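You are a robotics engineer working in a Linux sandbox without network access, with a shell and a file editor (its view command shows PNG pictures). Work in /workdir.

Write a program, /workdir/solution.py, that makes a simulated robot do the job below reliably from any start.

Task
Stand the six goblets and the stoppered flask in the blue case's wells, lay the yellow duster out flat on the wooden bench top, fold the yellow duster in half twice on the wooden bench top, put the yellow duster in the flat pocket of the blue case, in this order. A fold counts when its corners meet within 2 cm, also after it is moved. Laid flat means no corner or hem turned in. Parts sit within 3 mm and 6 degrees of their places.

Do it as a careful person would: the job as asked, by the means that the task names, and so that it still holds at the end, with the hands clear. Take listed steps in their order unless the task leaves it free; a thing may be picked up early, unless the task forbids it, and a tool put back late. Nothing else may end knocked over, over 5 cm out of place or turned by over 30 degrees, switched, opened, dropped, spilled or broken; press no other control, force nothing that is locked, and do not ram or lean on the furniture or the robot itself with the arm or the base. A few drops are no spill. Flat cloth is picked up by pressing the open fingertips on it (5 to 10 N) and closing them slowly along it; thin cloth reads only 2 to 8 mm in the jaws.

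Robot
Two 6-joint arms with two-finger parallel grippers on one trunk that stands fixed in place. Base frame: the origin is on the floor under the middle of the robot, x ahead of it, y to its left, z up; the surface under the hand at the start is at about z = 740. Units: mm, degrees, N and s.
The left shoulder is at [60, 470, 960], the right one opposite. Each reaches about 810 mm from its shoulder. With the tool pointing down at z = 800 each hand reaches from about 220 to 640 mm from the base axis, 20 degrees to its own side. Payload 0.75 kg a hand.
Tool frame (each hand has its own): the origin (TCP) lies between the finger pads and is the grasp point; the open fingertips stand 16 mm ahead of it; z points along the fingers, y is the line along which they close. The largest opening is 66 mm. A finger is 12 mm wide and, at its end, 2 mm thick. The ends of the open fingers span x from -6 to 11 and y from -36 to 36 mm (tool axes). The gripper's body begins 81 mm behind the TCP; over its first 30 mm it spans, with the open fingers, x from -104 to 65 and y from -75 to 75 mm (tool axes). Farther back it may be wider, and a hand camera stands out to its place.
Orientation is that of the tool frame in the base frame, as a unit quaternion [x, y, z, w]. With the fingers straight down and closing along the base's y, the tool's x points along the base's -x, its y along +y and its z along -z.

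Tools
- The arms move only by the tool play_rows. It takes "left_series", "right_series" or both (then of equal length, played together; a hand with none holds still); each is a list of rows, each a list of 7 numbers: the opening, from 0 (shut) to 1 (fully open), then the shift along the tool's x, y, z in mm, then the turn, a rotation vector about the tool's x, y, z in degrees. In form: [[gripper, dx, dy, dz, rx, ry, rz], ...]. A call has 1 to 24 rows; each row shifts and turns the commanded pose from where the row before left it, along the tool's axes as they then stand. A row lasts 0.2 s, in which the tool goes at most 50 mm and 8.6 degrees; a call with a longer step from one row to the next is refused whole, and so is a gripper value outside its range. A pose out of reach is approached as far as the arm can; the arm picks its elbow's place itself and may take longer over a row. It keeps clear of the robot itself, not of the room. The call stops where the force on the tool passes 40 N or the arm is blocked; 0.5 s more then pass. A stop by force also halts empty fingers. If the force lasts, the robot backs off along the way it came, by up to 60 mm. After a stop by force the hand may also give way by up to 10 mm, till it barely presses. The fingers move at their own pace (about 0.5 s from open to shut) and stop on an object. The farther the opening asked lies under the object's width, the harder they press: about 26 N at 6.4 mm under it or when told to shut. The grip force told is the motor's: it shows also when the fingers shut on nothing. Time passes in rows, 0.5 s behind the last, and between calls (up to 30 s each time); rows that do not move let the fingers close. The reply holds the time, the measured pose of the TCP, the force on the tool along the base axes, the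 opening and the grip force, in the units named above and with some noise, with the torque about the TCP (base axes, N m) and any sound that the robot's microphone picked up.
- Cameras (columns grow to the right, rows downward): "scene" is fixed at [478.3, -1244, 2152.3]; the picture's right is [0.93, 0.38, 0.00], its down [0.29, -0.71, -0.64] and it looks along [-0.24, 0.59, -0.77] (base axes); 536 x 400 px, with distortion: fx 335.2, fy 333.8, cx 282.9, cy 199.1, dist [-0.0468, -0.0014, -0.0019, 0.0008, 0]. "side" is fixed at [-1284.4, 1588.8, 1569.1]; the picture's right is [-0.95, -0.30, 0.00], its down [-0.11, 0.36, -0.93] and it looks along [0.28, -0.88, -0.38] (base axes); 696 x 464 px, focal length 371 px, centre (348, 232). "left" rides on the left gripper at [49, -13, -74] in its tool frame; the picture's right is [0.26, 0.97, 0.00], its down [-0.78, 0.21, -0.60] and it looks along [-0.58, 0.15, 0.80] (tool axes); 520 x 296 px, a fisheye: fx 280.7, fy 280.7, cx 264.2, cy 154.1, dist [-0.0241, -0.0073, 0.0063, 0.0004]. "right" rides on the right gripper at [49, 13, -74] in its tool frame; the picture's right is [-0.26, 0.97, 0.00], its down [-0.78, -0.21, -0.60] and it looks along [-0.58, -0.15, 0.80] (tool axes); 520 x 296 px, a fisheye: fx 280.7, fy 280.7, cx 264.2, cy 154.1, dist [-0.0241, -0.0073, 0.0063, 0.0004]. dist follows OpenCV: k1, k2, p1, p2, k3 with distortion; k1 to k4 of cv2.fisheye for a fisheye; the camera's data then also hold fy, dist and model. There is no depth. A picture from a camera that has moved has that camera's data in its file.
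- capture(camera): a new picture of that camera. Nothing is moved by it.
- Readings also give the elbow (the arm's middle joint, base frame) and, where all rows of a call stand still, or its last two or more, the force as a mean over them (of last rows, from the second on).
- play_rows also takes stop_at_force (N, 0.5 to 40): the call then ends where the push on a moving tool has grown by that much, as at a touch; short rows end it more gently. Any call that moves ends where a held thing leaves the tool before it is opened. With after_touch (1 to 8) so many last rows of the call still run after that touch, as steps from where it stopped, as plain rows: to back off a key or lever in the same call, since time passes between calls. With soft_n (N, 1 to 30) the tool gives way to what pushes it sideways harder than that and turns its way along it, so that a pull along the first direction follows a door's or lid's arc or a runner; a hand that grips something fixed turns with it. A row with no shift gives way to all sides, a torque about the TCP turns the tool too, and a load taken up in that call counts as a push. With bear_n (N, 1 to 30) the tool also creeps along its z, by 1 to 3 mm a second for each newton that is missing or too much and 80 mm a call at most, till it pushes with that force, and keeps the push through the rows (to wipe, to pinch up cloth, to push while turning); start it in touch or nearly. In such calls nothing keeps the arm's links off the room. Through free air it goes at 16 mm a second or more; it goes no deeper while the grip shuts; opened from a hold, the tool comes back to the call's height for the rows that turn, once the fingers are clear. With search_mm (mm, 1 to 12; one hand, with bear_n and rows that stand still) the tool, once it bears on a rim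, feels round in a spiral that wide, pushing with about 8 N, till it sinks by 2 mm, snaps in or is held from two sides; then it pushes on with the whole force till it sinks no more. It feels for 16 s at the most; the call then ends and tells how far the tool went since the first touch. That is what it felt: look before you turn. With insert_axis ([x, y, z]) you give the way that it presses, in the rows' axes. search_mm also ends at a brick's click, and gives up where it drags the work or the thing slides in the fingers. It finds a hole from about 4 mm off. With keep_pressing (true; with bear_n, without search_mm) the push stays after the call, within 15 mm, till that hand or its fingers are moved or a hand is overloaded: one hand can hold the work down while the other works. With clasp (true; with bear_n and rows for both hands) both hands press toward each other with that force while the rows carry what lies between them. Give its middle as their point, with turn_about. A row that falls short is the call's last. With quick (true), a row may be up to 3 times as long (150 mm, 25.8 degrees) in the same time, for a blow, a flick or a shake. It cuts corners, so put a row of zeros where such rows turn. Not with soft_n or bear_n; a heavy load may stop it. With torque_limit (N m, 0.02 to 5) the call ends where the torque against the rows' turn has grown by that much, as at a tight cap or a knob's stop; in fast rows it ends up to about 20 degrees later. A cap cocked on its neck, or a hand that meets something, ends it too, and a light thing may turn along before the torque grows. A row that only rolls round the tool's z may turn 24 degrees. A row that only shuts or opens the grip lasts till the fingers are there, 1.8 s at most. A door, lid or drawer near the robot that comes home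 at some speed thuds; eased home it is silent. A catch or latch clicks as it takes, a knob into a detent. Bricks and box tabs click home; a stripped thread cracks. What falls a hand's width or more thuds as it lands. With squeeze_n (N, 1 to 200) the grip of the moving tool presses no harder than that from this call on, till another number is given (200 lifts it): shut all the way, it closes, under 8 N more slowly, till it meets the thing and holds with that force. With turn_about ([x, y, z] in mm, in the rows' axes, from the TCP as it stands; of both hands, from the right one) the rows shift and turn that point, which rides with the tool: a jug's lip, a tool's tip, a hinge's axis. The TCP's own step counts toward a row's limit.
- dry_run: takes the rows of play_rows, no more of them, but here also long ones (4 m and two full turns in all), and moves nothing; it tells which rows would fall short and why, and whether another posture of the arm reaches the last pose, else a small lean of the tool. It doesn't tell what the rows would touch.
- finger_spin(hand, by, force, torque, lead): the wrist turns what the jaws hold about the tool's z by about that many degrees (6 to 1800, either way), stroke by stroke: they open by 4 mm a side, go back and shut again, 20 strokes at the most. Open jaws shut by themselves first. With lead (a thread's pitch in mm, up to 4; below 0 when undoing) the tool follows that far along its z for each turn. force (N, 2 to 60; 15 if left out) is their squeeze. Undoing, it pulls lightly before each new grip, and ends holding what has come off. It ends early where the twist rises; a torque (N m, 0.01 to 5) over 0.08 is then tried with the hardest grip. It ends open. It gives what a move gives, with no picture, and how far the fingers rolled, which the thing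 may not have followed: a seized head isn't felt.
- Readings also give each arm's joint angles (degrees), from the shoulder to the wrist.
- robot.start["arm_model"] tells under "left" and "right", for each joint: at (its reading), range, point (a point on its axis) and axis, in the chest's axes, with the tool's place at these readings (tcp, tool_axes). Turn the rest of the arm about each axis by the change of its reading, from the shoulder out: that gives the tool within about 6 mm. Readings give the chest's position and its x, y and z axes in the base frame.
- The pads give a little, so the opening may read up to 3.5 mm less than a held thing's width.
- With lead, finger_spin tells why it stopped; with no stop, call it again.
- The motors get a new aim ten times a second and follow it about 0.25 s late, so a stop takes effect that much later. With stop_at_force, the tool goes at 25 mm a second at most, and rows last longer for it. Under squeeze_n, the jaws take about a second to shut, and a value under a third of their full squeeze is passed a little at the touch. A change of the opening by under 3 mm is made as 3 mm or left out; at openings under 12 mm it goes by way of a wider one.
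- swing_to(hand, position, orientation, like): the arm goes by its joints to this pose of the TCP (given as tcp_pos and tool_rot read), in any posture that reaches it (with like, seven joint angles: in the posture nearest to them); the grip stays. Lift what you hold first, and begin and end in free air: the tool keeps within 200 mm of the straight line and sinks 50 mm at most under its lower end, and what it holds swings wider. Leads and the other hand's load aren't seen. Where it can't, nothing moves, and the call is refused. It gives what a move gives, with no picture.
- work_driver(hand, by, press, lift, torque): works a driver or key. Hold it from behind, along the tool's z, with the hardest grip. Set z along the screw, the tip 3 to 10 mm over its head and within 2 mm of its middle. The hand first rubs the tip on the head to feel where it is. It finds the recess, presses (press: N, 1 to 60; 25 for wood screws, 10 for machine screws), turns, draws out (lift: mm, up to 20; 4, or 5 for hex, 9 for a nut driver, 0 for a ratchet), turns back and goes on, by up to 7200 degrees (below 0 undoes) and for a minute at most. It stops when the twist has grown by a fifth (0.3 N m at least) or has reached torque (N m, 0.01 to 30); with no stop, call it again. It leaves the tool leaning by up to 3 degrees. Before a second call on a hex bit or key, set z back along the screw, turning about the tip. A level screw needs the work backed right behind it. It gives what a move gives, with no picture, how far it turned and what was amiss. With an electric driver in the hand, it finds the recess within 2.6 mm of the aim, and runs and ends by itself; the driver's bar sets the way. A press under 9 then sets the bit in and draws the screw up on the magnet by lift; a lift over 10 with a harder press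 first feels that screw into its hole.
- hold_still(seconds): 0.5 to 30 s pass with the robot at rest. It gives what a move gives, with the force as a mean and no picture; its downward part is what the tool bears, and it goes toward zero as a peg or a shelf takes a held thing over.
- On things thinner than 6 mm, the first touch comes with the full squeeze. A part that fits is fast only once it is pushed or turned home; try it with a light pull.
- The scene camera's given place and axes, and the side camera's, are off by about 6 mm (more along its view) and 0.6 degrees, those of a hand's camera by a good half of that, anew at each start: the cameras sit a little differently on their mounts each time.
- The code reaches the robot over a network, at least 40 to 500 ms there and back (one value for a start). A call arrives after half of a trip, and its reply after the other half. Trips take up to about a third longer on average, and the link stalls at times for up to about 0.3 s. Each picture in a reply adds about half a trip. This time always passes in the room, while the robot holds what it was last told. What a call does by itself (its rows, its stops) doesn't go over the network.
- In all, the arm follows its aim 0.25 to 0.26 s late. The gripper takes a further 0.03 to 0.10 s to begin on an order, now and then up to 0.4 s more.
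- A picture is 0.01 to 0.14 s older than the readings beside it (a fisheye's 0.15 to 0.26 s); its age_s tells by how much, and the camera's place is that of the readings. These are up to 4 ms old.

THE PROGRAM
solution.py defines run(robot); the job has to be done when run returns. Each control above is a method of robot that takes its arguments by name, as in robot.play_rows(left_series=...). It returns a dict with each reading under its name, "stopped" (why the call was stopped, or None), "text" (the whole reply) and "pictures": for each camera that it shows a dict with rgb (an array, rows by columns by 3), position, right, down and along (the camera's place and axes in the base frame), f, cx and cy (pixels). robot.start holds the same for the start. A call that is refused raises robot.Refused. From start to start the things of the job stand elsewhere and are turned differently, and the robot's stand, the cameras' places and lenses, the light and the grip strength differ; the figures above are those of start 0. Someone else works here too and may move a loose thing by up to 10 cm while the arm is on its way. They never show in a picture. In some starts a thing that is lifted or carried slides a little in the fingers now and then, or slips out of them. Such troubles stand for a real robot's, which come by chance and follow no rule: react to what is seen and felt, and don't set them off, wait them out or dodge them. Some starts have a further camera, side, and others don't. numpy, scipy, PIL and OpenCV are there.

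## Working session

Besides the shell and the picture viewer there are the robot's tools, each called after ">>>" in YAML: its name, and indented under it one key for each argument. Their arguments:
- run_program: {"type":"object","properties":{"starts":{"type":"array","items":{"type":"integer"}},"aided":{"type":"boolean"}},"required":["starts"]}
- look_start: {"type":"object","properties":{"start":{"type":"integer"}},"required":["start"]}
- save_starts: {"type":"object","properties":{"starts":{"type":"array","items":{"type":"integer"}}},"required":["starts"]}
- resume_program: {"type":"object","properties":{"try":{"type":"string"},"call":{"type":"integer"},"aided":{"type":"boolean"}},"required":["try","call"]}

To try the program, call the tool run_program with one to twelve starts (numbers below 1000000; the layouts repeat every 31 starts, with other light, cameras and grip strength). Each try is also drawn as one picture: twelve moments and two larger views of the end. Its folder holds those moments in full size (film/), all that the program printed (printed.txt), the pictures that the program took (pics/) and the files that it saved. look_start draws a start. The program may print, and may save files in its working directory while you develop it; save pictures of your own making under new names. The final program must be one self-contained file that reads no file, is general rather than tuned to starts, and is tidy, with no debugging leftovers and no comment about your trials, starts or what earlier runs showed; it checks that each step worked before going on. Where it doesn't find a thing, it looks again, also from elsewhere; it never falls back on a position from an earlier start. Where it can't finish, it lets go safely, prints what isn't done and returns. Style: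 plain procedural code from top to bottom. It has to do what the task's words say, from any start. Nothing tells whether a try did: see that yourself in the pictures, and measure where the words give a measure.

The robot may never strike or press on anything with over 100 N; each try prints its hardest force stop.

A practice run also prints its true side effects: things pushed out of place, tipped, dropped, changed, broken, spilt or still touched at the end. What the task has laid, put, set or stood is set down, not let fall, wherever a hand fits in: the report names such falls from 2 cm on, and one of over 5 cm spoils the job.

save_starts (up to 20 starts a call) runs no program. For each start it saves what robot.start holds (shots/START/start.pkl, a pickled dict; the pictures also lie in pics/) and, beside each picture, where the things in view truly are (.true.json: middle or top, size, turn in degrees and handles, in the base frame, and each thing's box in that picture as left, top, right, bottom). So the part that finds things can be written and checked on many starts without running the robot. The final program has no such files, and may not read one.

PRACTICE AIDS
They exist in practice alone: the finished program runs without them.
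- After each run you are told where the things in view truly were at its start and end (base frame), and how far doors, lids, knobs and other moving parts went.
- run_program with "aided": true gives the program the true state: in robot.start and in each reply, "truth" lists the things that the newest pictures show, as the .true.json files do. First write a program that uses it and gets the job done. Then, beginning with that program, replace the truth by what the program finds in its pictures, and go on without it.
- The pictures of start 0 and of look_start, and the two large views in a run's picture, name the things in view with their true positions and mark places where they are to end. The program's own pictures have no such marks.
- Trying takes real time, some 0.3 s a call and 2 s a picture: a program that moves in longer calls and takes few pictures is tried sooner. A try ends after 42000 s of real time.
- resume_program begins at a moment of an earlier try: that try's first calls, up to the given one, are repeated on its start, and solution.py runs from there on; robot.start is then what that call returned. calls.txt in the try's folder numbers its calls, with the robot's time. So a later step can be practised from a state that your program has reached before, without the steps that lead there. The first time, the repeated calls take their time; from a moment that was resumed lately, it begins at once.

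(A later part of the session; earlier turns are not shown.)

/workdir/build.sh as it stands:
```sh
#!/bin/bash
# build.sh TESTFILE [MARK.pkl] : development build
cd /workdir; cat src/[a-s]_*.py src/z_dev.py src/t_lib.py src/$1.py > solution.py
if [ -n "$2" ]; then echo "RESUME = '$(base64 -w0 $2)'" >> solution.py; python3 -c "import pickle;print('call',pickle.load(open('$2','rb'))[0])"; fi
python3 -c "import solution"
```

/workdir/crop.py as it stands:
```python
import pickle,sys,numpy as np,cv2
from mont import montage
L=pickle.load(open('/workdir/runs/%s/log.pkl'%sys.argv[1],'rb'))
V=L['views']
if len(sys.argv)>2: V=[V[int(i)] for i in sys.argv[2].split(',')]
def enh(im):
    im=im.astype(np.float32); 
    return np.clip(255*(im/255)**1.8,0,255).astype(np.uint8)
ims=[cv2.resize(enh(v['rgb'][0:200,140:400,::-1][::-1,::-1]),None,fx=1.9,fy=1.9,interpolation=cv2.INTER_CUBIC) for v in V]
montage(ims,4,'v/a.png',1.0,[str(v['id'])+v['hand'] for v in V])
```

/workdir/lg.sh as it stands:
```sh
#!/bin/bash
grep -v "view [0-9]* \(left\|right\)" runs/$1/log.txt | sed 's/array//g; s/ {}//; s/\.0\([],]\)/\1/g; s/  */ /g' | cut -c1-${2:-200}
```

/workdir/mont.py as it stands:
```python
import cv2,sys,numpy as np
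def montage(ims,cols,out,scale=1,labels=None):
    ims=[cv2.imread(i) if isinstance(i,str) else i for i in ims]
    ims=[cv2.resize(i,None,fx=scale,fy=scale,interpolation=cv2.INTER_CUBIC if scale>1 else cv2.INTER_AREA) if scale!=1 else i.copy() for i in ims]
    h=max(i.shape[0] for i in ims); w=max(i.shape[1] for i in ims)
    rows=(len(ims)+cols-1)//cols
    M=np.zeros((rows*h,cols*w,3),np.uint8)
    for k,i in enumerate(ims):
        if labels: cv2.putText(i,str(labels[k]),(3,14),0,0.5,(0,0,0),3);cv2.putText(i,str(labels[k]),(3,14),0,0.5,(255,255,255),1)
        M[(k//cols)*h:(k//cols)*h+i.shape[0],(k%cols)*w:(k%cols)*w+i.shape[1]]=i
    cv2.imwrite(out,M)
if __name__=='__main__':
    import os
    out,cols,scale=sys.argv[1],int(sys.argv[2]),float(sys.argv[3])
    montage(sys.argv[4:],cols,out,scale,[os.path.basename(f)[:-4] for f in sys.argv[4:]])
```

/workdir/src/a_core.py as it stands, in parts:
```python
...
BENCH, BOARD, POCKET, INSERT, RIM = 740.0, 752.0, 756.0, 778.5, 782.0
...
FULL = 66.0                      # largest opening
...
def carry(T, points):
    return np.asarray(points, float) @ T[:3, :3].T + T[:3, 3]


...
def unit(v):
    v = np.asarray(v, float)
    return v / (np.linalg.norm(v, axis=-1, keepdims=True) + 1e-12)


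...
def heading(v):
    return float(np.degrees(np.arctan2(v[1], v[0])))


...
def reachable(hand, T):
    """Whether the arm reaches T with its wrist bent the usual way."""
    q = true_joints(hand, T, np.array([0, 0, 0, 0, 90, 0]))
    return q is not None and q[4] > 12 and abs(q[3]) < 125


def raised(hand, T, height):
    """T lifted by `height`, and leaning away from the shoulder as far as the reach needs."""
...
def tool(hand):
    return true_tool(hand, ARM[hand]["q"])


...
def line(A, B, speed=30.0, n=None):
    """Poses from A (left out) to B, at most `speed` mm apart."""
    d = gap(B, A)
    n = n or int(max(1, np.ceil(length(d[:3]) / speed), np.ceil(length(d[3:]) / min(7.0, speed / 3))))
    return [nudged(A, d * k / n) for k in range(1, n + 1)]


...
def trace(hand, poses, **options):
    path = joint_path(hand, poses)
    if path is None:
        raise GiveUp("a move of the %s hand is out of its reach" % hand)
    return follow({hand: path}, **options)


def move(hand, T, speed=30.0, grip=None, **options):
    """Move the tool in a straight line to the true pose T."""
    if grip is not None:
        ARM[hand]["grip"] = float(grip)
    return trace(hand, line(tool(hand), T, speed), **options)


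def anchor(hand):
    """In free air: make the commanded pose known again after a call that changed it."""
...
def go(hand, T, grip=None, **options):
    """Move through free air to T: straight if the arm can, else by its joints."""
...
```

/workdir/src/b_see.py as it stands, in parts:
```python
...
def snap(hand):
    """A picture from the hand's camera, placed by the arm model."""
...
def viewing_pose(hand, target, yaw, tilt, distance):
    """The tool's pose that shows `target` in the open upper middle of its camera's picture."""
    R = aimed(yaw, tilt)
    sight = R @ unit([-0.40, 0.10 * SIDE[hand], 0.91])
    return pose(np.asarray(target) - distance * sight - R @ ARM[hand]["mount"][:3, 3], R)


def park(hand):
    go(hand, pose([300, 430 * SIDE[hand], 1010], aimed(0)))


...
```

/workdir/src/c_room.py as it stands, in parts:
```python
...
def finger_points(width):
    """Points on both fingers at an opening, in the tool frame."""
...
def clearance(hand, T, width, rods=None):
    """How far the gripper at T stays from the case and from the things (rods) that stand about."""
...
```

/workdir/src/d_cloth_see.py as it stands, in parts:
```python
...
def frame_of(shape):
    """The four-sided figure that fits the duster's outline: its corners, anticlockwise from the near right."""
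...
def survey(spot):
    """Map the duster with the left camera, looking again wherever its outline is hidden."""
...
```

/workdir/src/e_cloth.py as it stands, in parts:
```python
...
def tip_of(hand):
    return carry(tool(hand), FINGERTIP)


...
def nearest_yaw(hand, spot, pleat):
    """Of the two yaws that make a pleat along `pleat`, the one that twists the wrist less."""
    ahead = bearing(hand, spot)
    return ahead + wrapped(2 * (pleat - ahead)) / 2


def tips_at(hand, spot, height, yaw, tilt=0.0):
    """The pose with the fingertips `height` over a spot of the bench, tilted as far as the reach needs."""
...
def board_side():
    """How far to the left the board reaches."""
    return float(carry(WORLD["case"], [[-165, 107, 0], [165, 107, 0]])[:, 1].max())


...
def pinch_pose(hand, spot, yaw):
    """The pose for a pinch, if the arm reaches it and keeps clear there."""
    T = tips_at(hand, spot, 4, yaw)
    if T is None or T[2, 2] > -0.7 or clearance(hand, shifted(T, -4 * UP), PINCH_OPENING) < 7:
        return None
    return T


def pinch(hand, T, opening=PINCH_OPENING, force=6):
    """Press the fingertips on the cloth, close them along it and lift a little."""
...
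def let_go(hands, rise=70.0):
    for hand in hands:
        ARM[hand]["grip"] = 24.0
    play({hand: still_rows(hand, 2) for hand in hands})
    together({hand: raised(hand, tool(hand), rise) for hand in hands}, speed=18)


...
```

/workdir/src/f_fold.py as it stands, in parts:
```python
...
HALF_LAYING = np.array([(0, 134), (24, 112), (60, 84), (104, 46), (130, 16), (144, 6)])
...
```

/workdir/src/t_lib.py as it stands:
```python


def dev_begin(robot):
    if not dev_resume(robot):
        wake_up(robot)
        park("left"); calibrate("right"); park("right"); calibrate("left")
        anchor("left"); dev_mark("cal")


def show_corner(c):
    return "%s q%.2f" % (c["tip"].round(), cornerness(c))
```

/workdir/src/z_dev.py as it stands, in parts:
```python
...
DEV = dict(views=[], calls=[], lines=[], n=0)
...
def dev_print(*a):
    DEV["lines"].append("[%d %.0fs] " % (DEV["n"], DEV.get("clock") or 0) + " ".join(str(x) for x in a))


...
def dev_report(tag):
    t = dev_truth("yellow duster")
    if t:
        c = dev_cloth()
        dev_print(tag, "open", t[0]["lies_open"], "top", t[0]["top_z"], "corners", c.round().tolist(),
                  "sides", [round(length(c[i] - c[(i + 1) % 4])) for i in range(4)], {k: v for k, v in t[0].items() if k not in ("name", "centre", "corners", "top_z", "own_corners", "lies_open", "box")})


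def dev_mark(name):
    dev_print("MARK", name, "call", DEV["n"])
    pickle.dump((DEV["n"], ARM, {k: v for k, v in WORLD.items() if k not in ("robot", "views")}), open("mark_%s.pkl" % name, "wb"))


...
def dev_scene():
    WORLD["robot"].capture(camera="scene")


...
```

View /workdir/v/a.png

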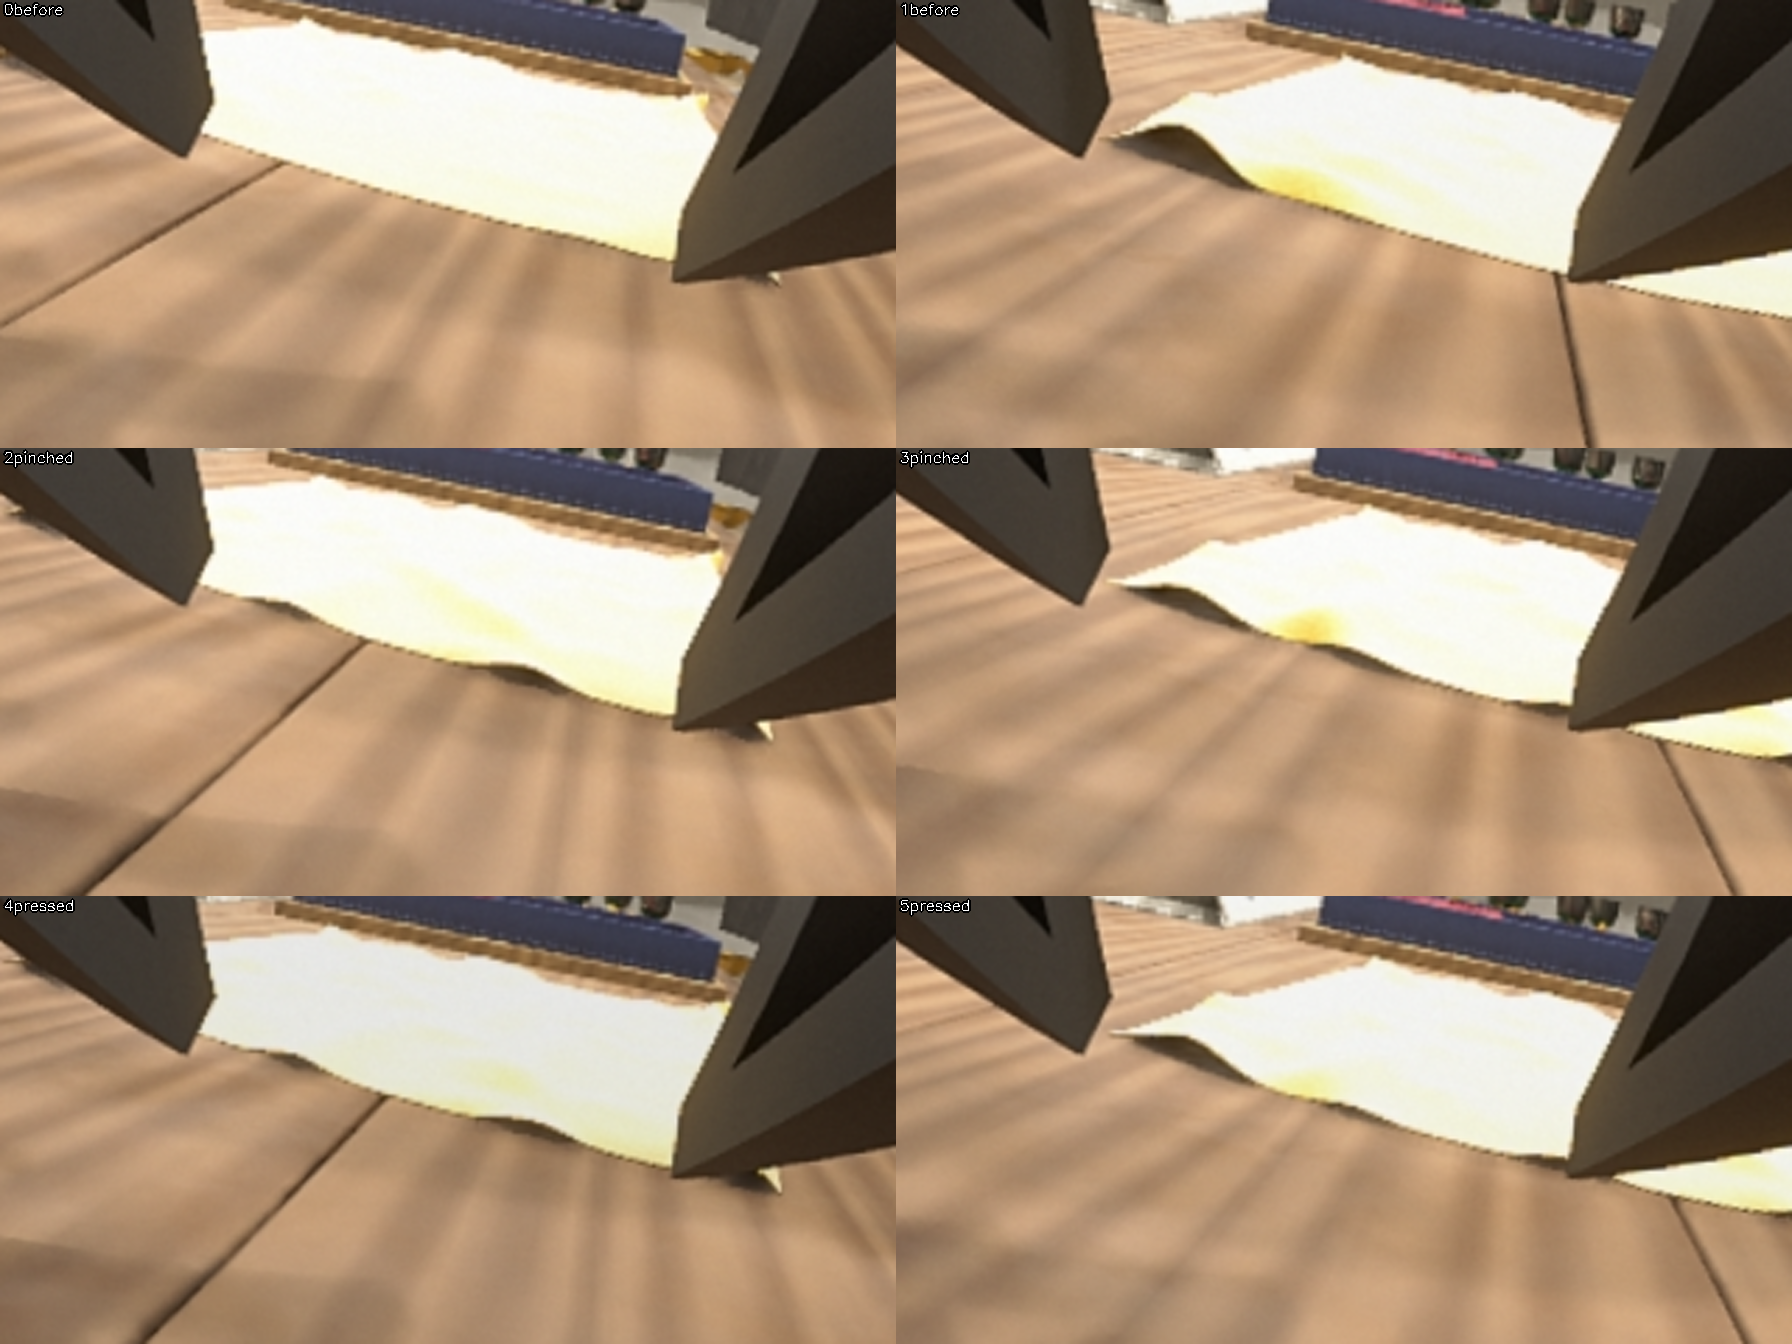

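```bash
cd /workdir
cat >> src/f_fold.py <<'EOF'


def lay_down(start, way, yaw, level=BENCH, stations=None):
    """Lay what hangs from the left hand on a level, its lower end at `start`, drawing it along `way`."""
    poses = [tips_at("left", start + ahead * way, height + level - BENCH, yaw) for ahead, height in
             [(0, 170)] + list(HALF_LAYING if stations is None else stations)]
    move("left", poses[0], speed=16, rest=4)
    dev_scene(); dev_report("hanging")  #DEV
    trace("left", [T for a, b in zip(poses, poses[1:]) for T in line(a, b, 14)])
    dev_scene(); dev_report("laid")  #DEV
    let_go(["left"])


def second_fold(frame):
    """Pinch the strip in its middle, lift it till both ends hang together and lay it down."""
    middle, along = frame.mean(0), unit(frame[2] + frame[3] - frame[0] - frame[1])
    yaw = nearest_yaw("left", middle, heading(along) - 90)
    if not pinch("left", pinch_pose("left", middle, yaw)):
        return let_go(["left"])
    dev_scene(); dev_report("pinched")  #DEV
    move("left", raised("left", tool("left"), 150), speed=14)
    dev_mark("fold2up"); dev_scene(); dev_report("hanging")  #DEV
    lay_down(np.array([400.0, board_side() + 120]), np.array([0.0, 1.0]), 0)
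EOF
cat > src/t_fold2.py <<'EOF'


def right_look(spot, z):
    for yaw, tilt, dist in ((65, 45, 330), (45, 50, 330)):
        T = viewing_pose("right", [*spot, z], yaw, tilt, dist)
        if reachable("right", T) and clearance("right", T, FULL) > 8:
            go("right", T, grip=FULL, rest=2); snap("right")


def close_looks(spot):
    for yaw, tilt, dist in ((-90, 35, 220), (-160, 30, 220), (0, 10, 220), (110, 30, 220)):
        T = viewing_pose("left", [*spot, BENCH], yaw, tilt, dist)
        if reachable("left", T) and clearance("left", T, FULL) > 12 and carry(T, finger_points(FULL))[:, 2].min() > 775:
            go("left", raised("left", T, 50), grip=FULL); go("left", T, rest=2); snap("left"); go("left", raised("left", T, 50))


def main(robot):
    dev_begin(robot)
    frame = np.array([[283, 130], [425, 122], [425, 408], [285, 406]], float)
    global lay_down
    old = lay_down
    def spy(*a, **k):
        right_look(tip_of("left")[:2], 840); park("right")
        old(*a, **k)
    lay_down = spy
    second_fold(frame)
    shape = survey(np.array([400.0, 280.0])); dev_report("fold2"); dev_print("frame", frame_of(shape).round().tolist()); anchor("left"); dev_mark("fold2")
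    close_looks(shape["middle"])
EOF
./build.sh t_fold2 runs/021_start5/mark_fold1.pkl
```

```text
call 235
```

>>> resume_program:
  try: "021_start5"
  call: 235
  aided: true

```text
start 5: the program ran to its end; ended at 506 s after 41 calls; force stops 0; side effects: none; picture: runs/024_start5/film.png
truly, at the start (base frame, mm): small goblet middle [320.0, -175.0, 782.0], turned -90.0 degrees; small goblet middle [544.0, -304.0, 782.0], turned 91.0 degrees; small goblet middle [402.0, -183.0, 782.0], turned 148.0 degrees; small goblet middle [356.0, -273.0, 782.0], turned -117.0 degrees; small goblet middle [473.0, -201.0, 782.0], turned 78.0 degrees; small goblet middle [460.0, -260.0, 782.0], turned -90.0 degrees; engraved flask middle [555.0, -175.0, 805.0], turned -90.0 degrees; flask stopper middle [523.0, -251.0, 771.0], turned -90.0 degrees; yellow duster middle [470.0, 350.0, 756.0], its own corners [[368.0, 333.0, 741.0], [398.0, 370.0, 766.0], [571.0, 409.0, 741.0], [481.0, 261.0, 741.0]], 28% lying open; wooden bench top top [630.0, 110.0, 740.0], turned 90.0 degrees; flat pocket of the blue case top [385.0, -17.0, 756.0], turned 90.0 degrees; goblet set board middle [445.0, -110.0, 753.0], turned -90.0 degrees; blue presentation case middle [445.0, -17.0, 767.0], turned -90.0 degrees
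truly, at the end (base frame, mm): small goblet middle [320.0, -175.0, 782.0], turned -90.0 degrees; small goblet middle [544.0, -304.0, 782.0], turned 91.0 degrees; small goblet middle [402.0, -183.0, 782.0], turned 148.0 degrees; small goblet middle [356.0, -273.0, 782.0], turned -117.0 degrees; small goblet middle [473.0, -201.0, 782.0], turned 78.0 degrees; small goblet middle [460.0, -260.0, 782.0], turned -90.0 degrees; engraved flask middle [555.0, -175.0, 805.0], turned -90.0 degrees; flask stopper middle [523.0, -251.0, 771.0], turned -90.0 degrees; yellow duster middle [408.0, 283.0, 750.0], its own corners [[484.0, 261.0, 742.0], [395.0, 147.0, 752.0], [436.0, 385.0, 750.0], [453.0, 240.0, 742.0]], 33% lying open; wooden bench top top [630.0, 110.0, 740.0], turned 90.0 degrees; flat pocket of the blue case top [385.0, -17.0, 756.0], turned 90.0 degrees; blue presentation case middle [445.0, -17.0, 767.0], turned -90.0 degrees; goblet set board middle [445.0, -110.0, 753.0], turned -90.0 degrees; goblet set leaflet middle [754.0, -103.0, 873.0], turned -89.0 degrees
```

```bash
cd /workdir && ./lg.sh 024_start5; python3 crop.py 024_start5
```

```text
[239 434s] pinch left [354. 266. 744.] yaw 0 tilt 0 down [-1.6 -0.1 -1.6 -0.2 0.1 0.1] [-0.7 -0.1 10.6]
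[240 448s] shut [-0.5 0.5 -1.5 -0.1 -0.1 0. ] width 8.8
[243 450s] pinched open 0.47 top 771.0 corners [[436, 145, 746], [391, 137, 741], [407, 405, 746], [406, 373, 744]] sides [46, 269, 32, 230]
[244 453s] MARK fold2up call 244
[245 453s] hanging open 0.22 top 920.0 corners [[437, 315, 801], [393, 138, 743], [405, 405, 748], [405, 256, 786]] sides [192, 267, 154, 69]
[252 466s] hanging open 0.22 top 917.0 corners [[475, 250, 791], [393, 137, 746], [438, 380, 741], [432, 196, 782]] sides [146, 248, 189, 69]
[254 471s] laid open 0.32 top 782.0 corners [[480, 263, 741], [394, 149, 753], [432, 382, 754], [449, 244, 743]] sides [143, 236, 140, 36]
[260 479s] map view 3 n 3 area 24703.0 open 0.33
[260 479s] fold2 open 0.33 top 783.0 corners [[480, 264, 742], [392, 149, 752], [431, 387, 750], [449, 243, 742]] sides [145, 242, 146, 37]
[260 479s] frame [[379, 143], [518, 283], [408, 388], [323, 306]]
[260 479s] MARK fold2 call 260
[276 506s] real time 163
```

View /workdir/v/a.png

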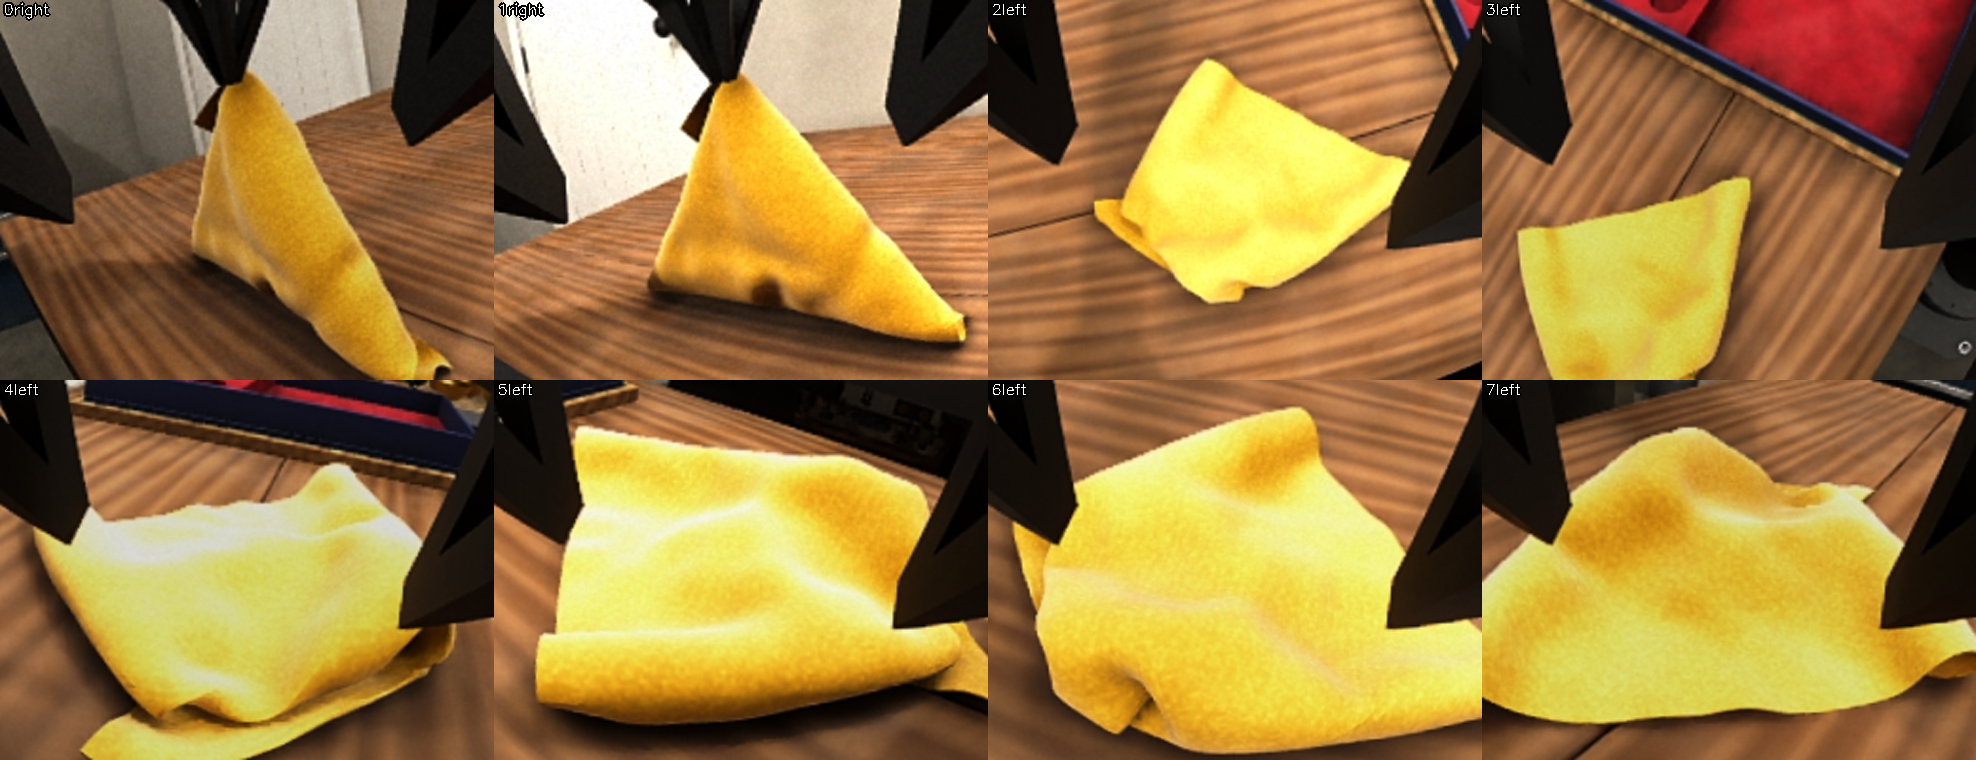

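```bash
cd /workdir && ls && ls src runs && wc -l src/*.py
```

```text
ba.py
build.sh
cal.pkl
crop.py
fit1.py
fit2.py
fit3.py
fric.py
fric2.py
geo.py
kin.py
lg.sh
mont.py
ortho.py
pics
prep.py
runs
shots
show.py
solution.py
src
start0
trk.py
v
runs:
003_start0
004_start1
004_start3
005_start14
005_start4
005_start5
005_start7
006_start0
007_start19
007_start5
008_start1
008_start4
009_start17
009_start5
010_start5
011_start17
011_start5
012_start5
013_start5
014_start5
015_start5
016_start5
017_start5
018_start5
019_start5
020_start5
021_start5
022_start5
023_start5
024_start5

src:
a_core.py
b_see.py
c_room.py
d_cloth_see.py
e_cloth.py
f_fold.py
t_cloth1.py
t_crease.py
t_drag.py
t_fold1.py
t_fold2.py
t_lib.py
t_look.py
t_measure.py
x0.py
z_dev.py
  419 src/a_core.py
  317 src/b_see.py
   69 src/c_room.py
  155 src/d_cloth_see.py
  290 src/e_cloth.py
   85 src/f_fold.py
    8 src/t_cloth1.py
   38 src/t_crease.py
   16 src/t_drag.py
   11 src/t_fold1.py
   28 src/t_fold2.py
   11 src/t_lib.py
   18 src/t_look.py
   12 src/t_measure.py
   35 src/x0.py
  129 src/z_dev.py
 1641 total
```

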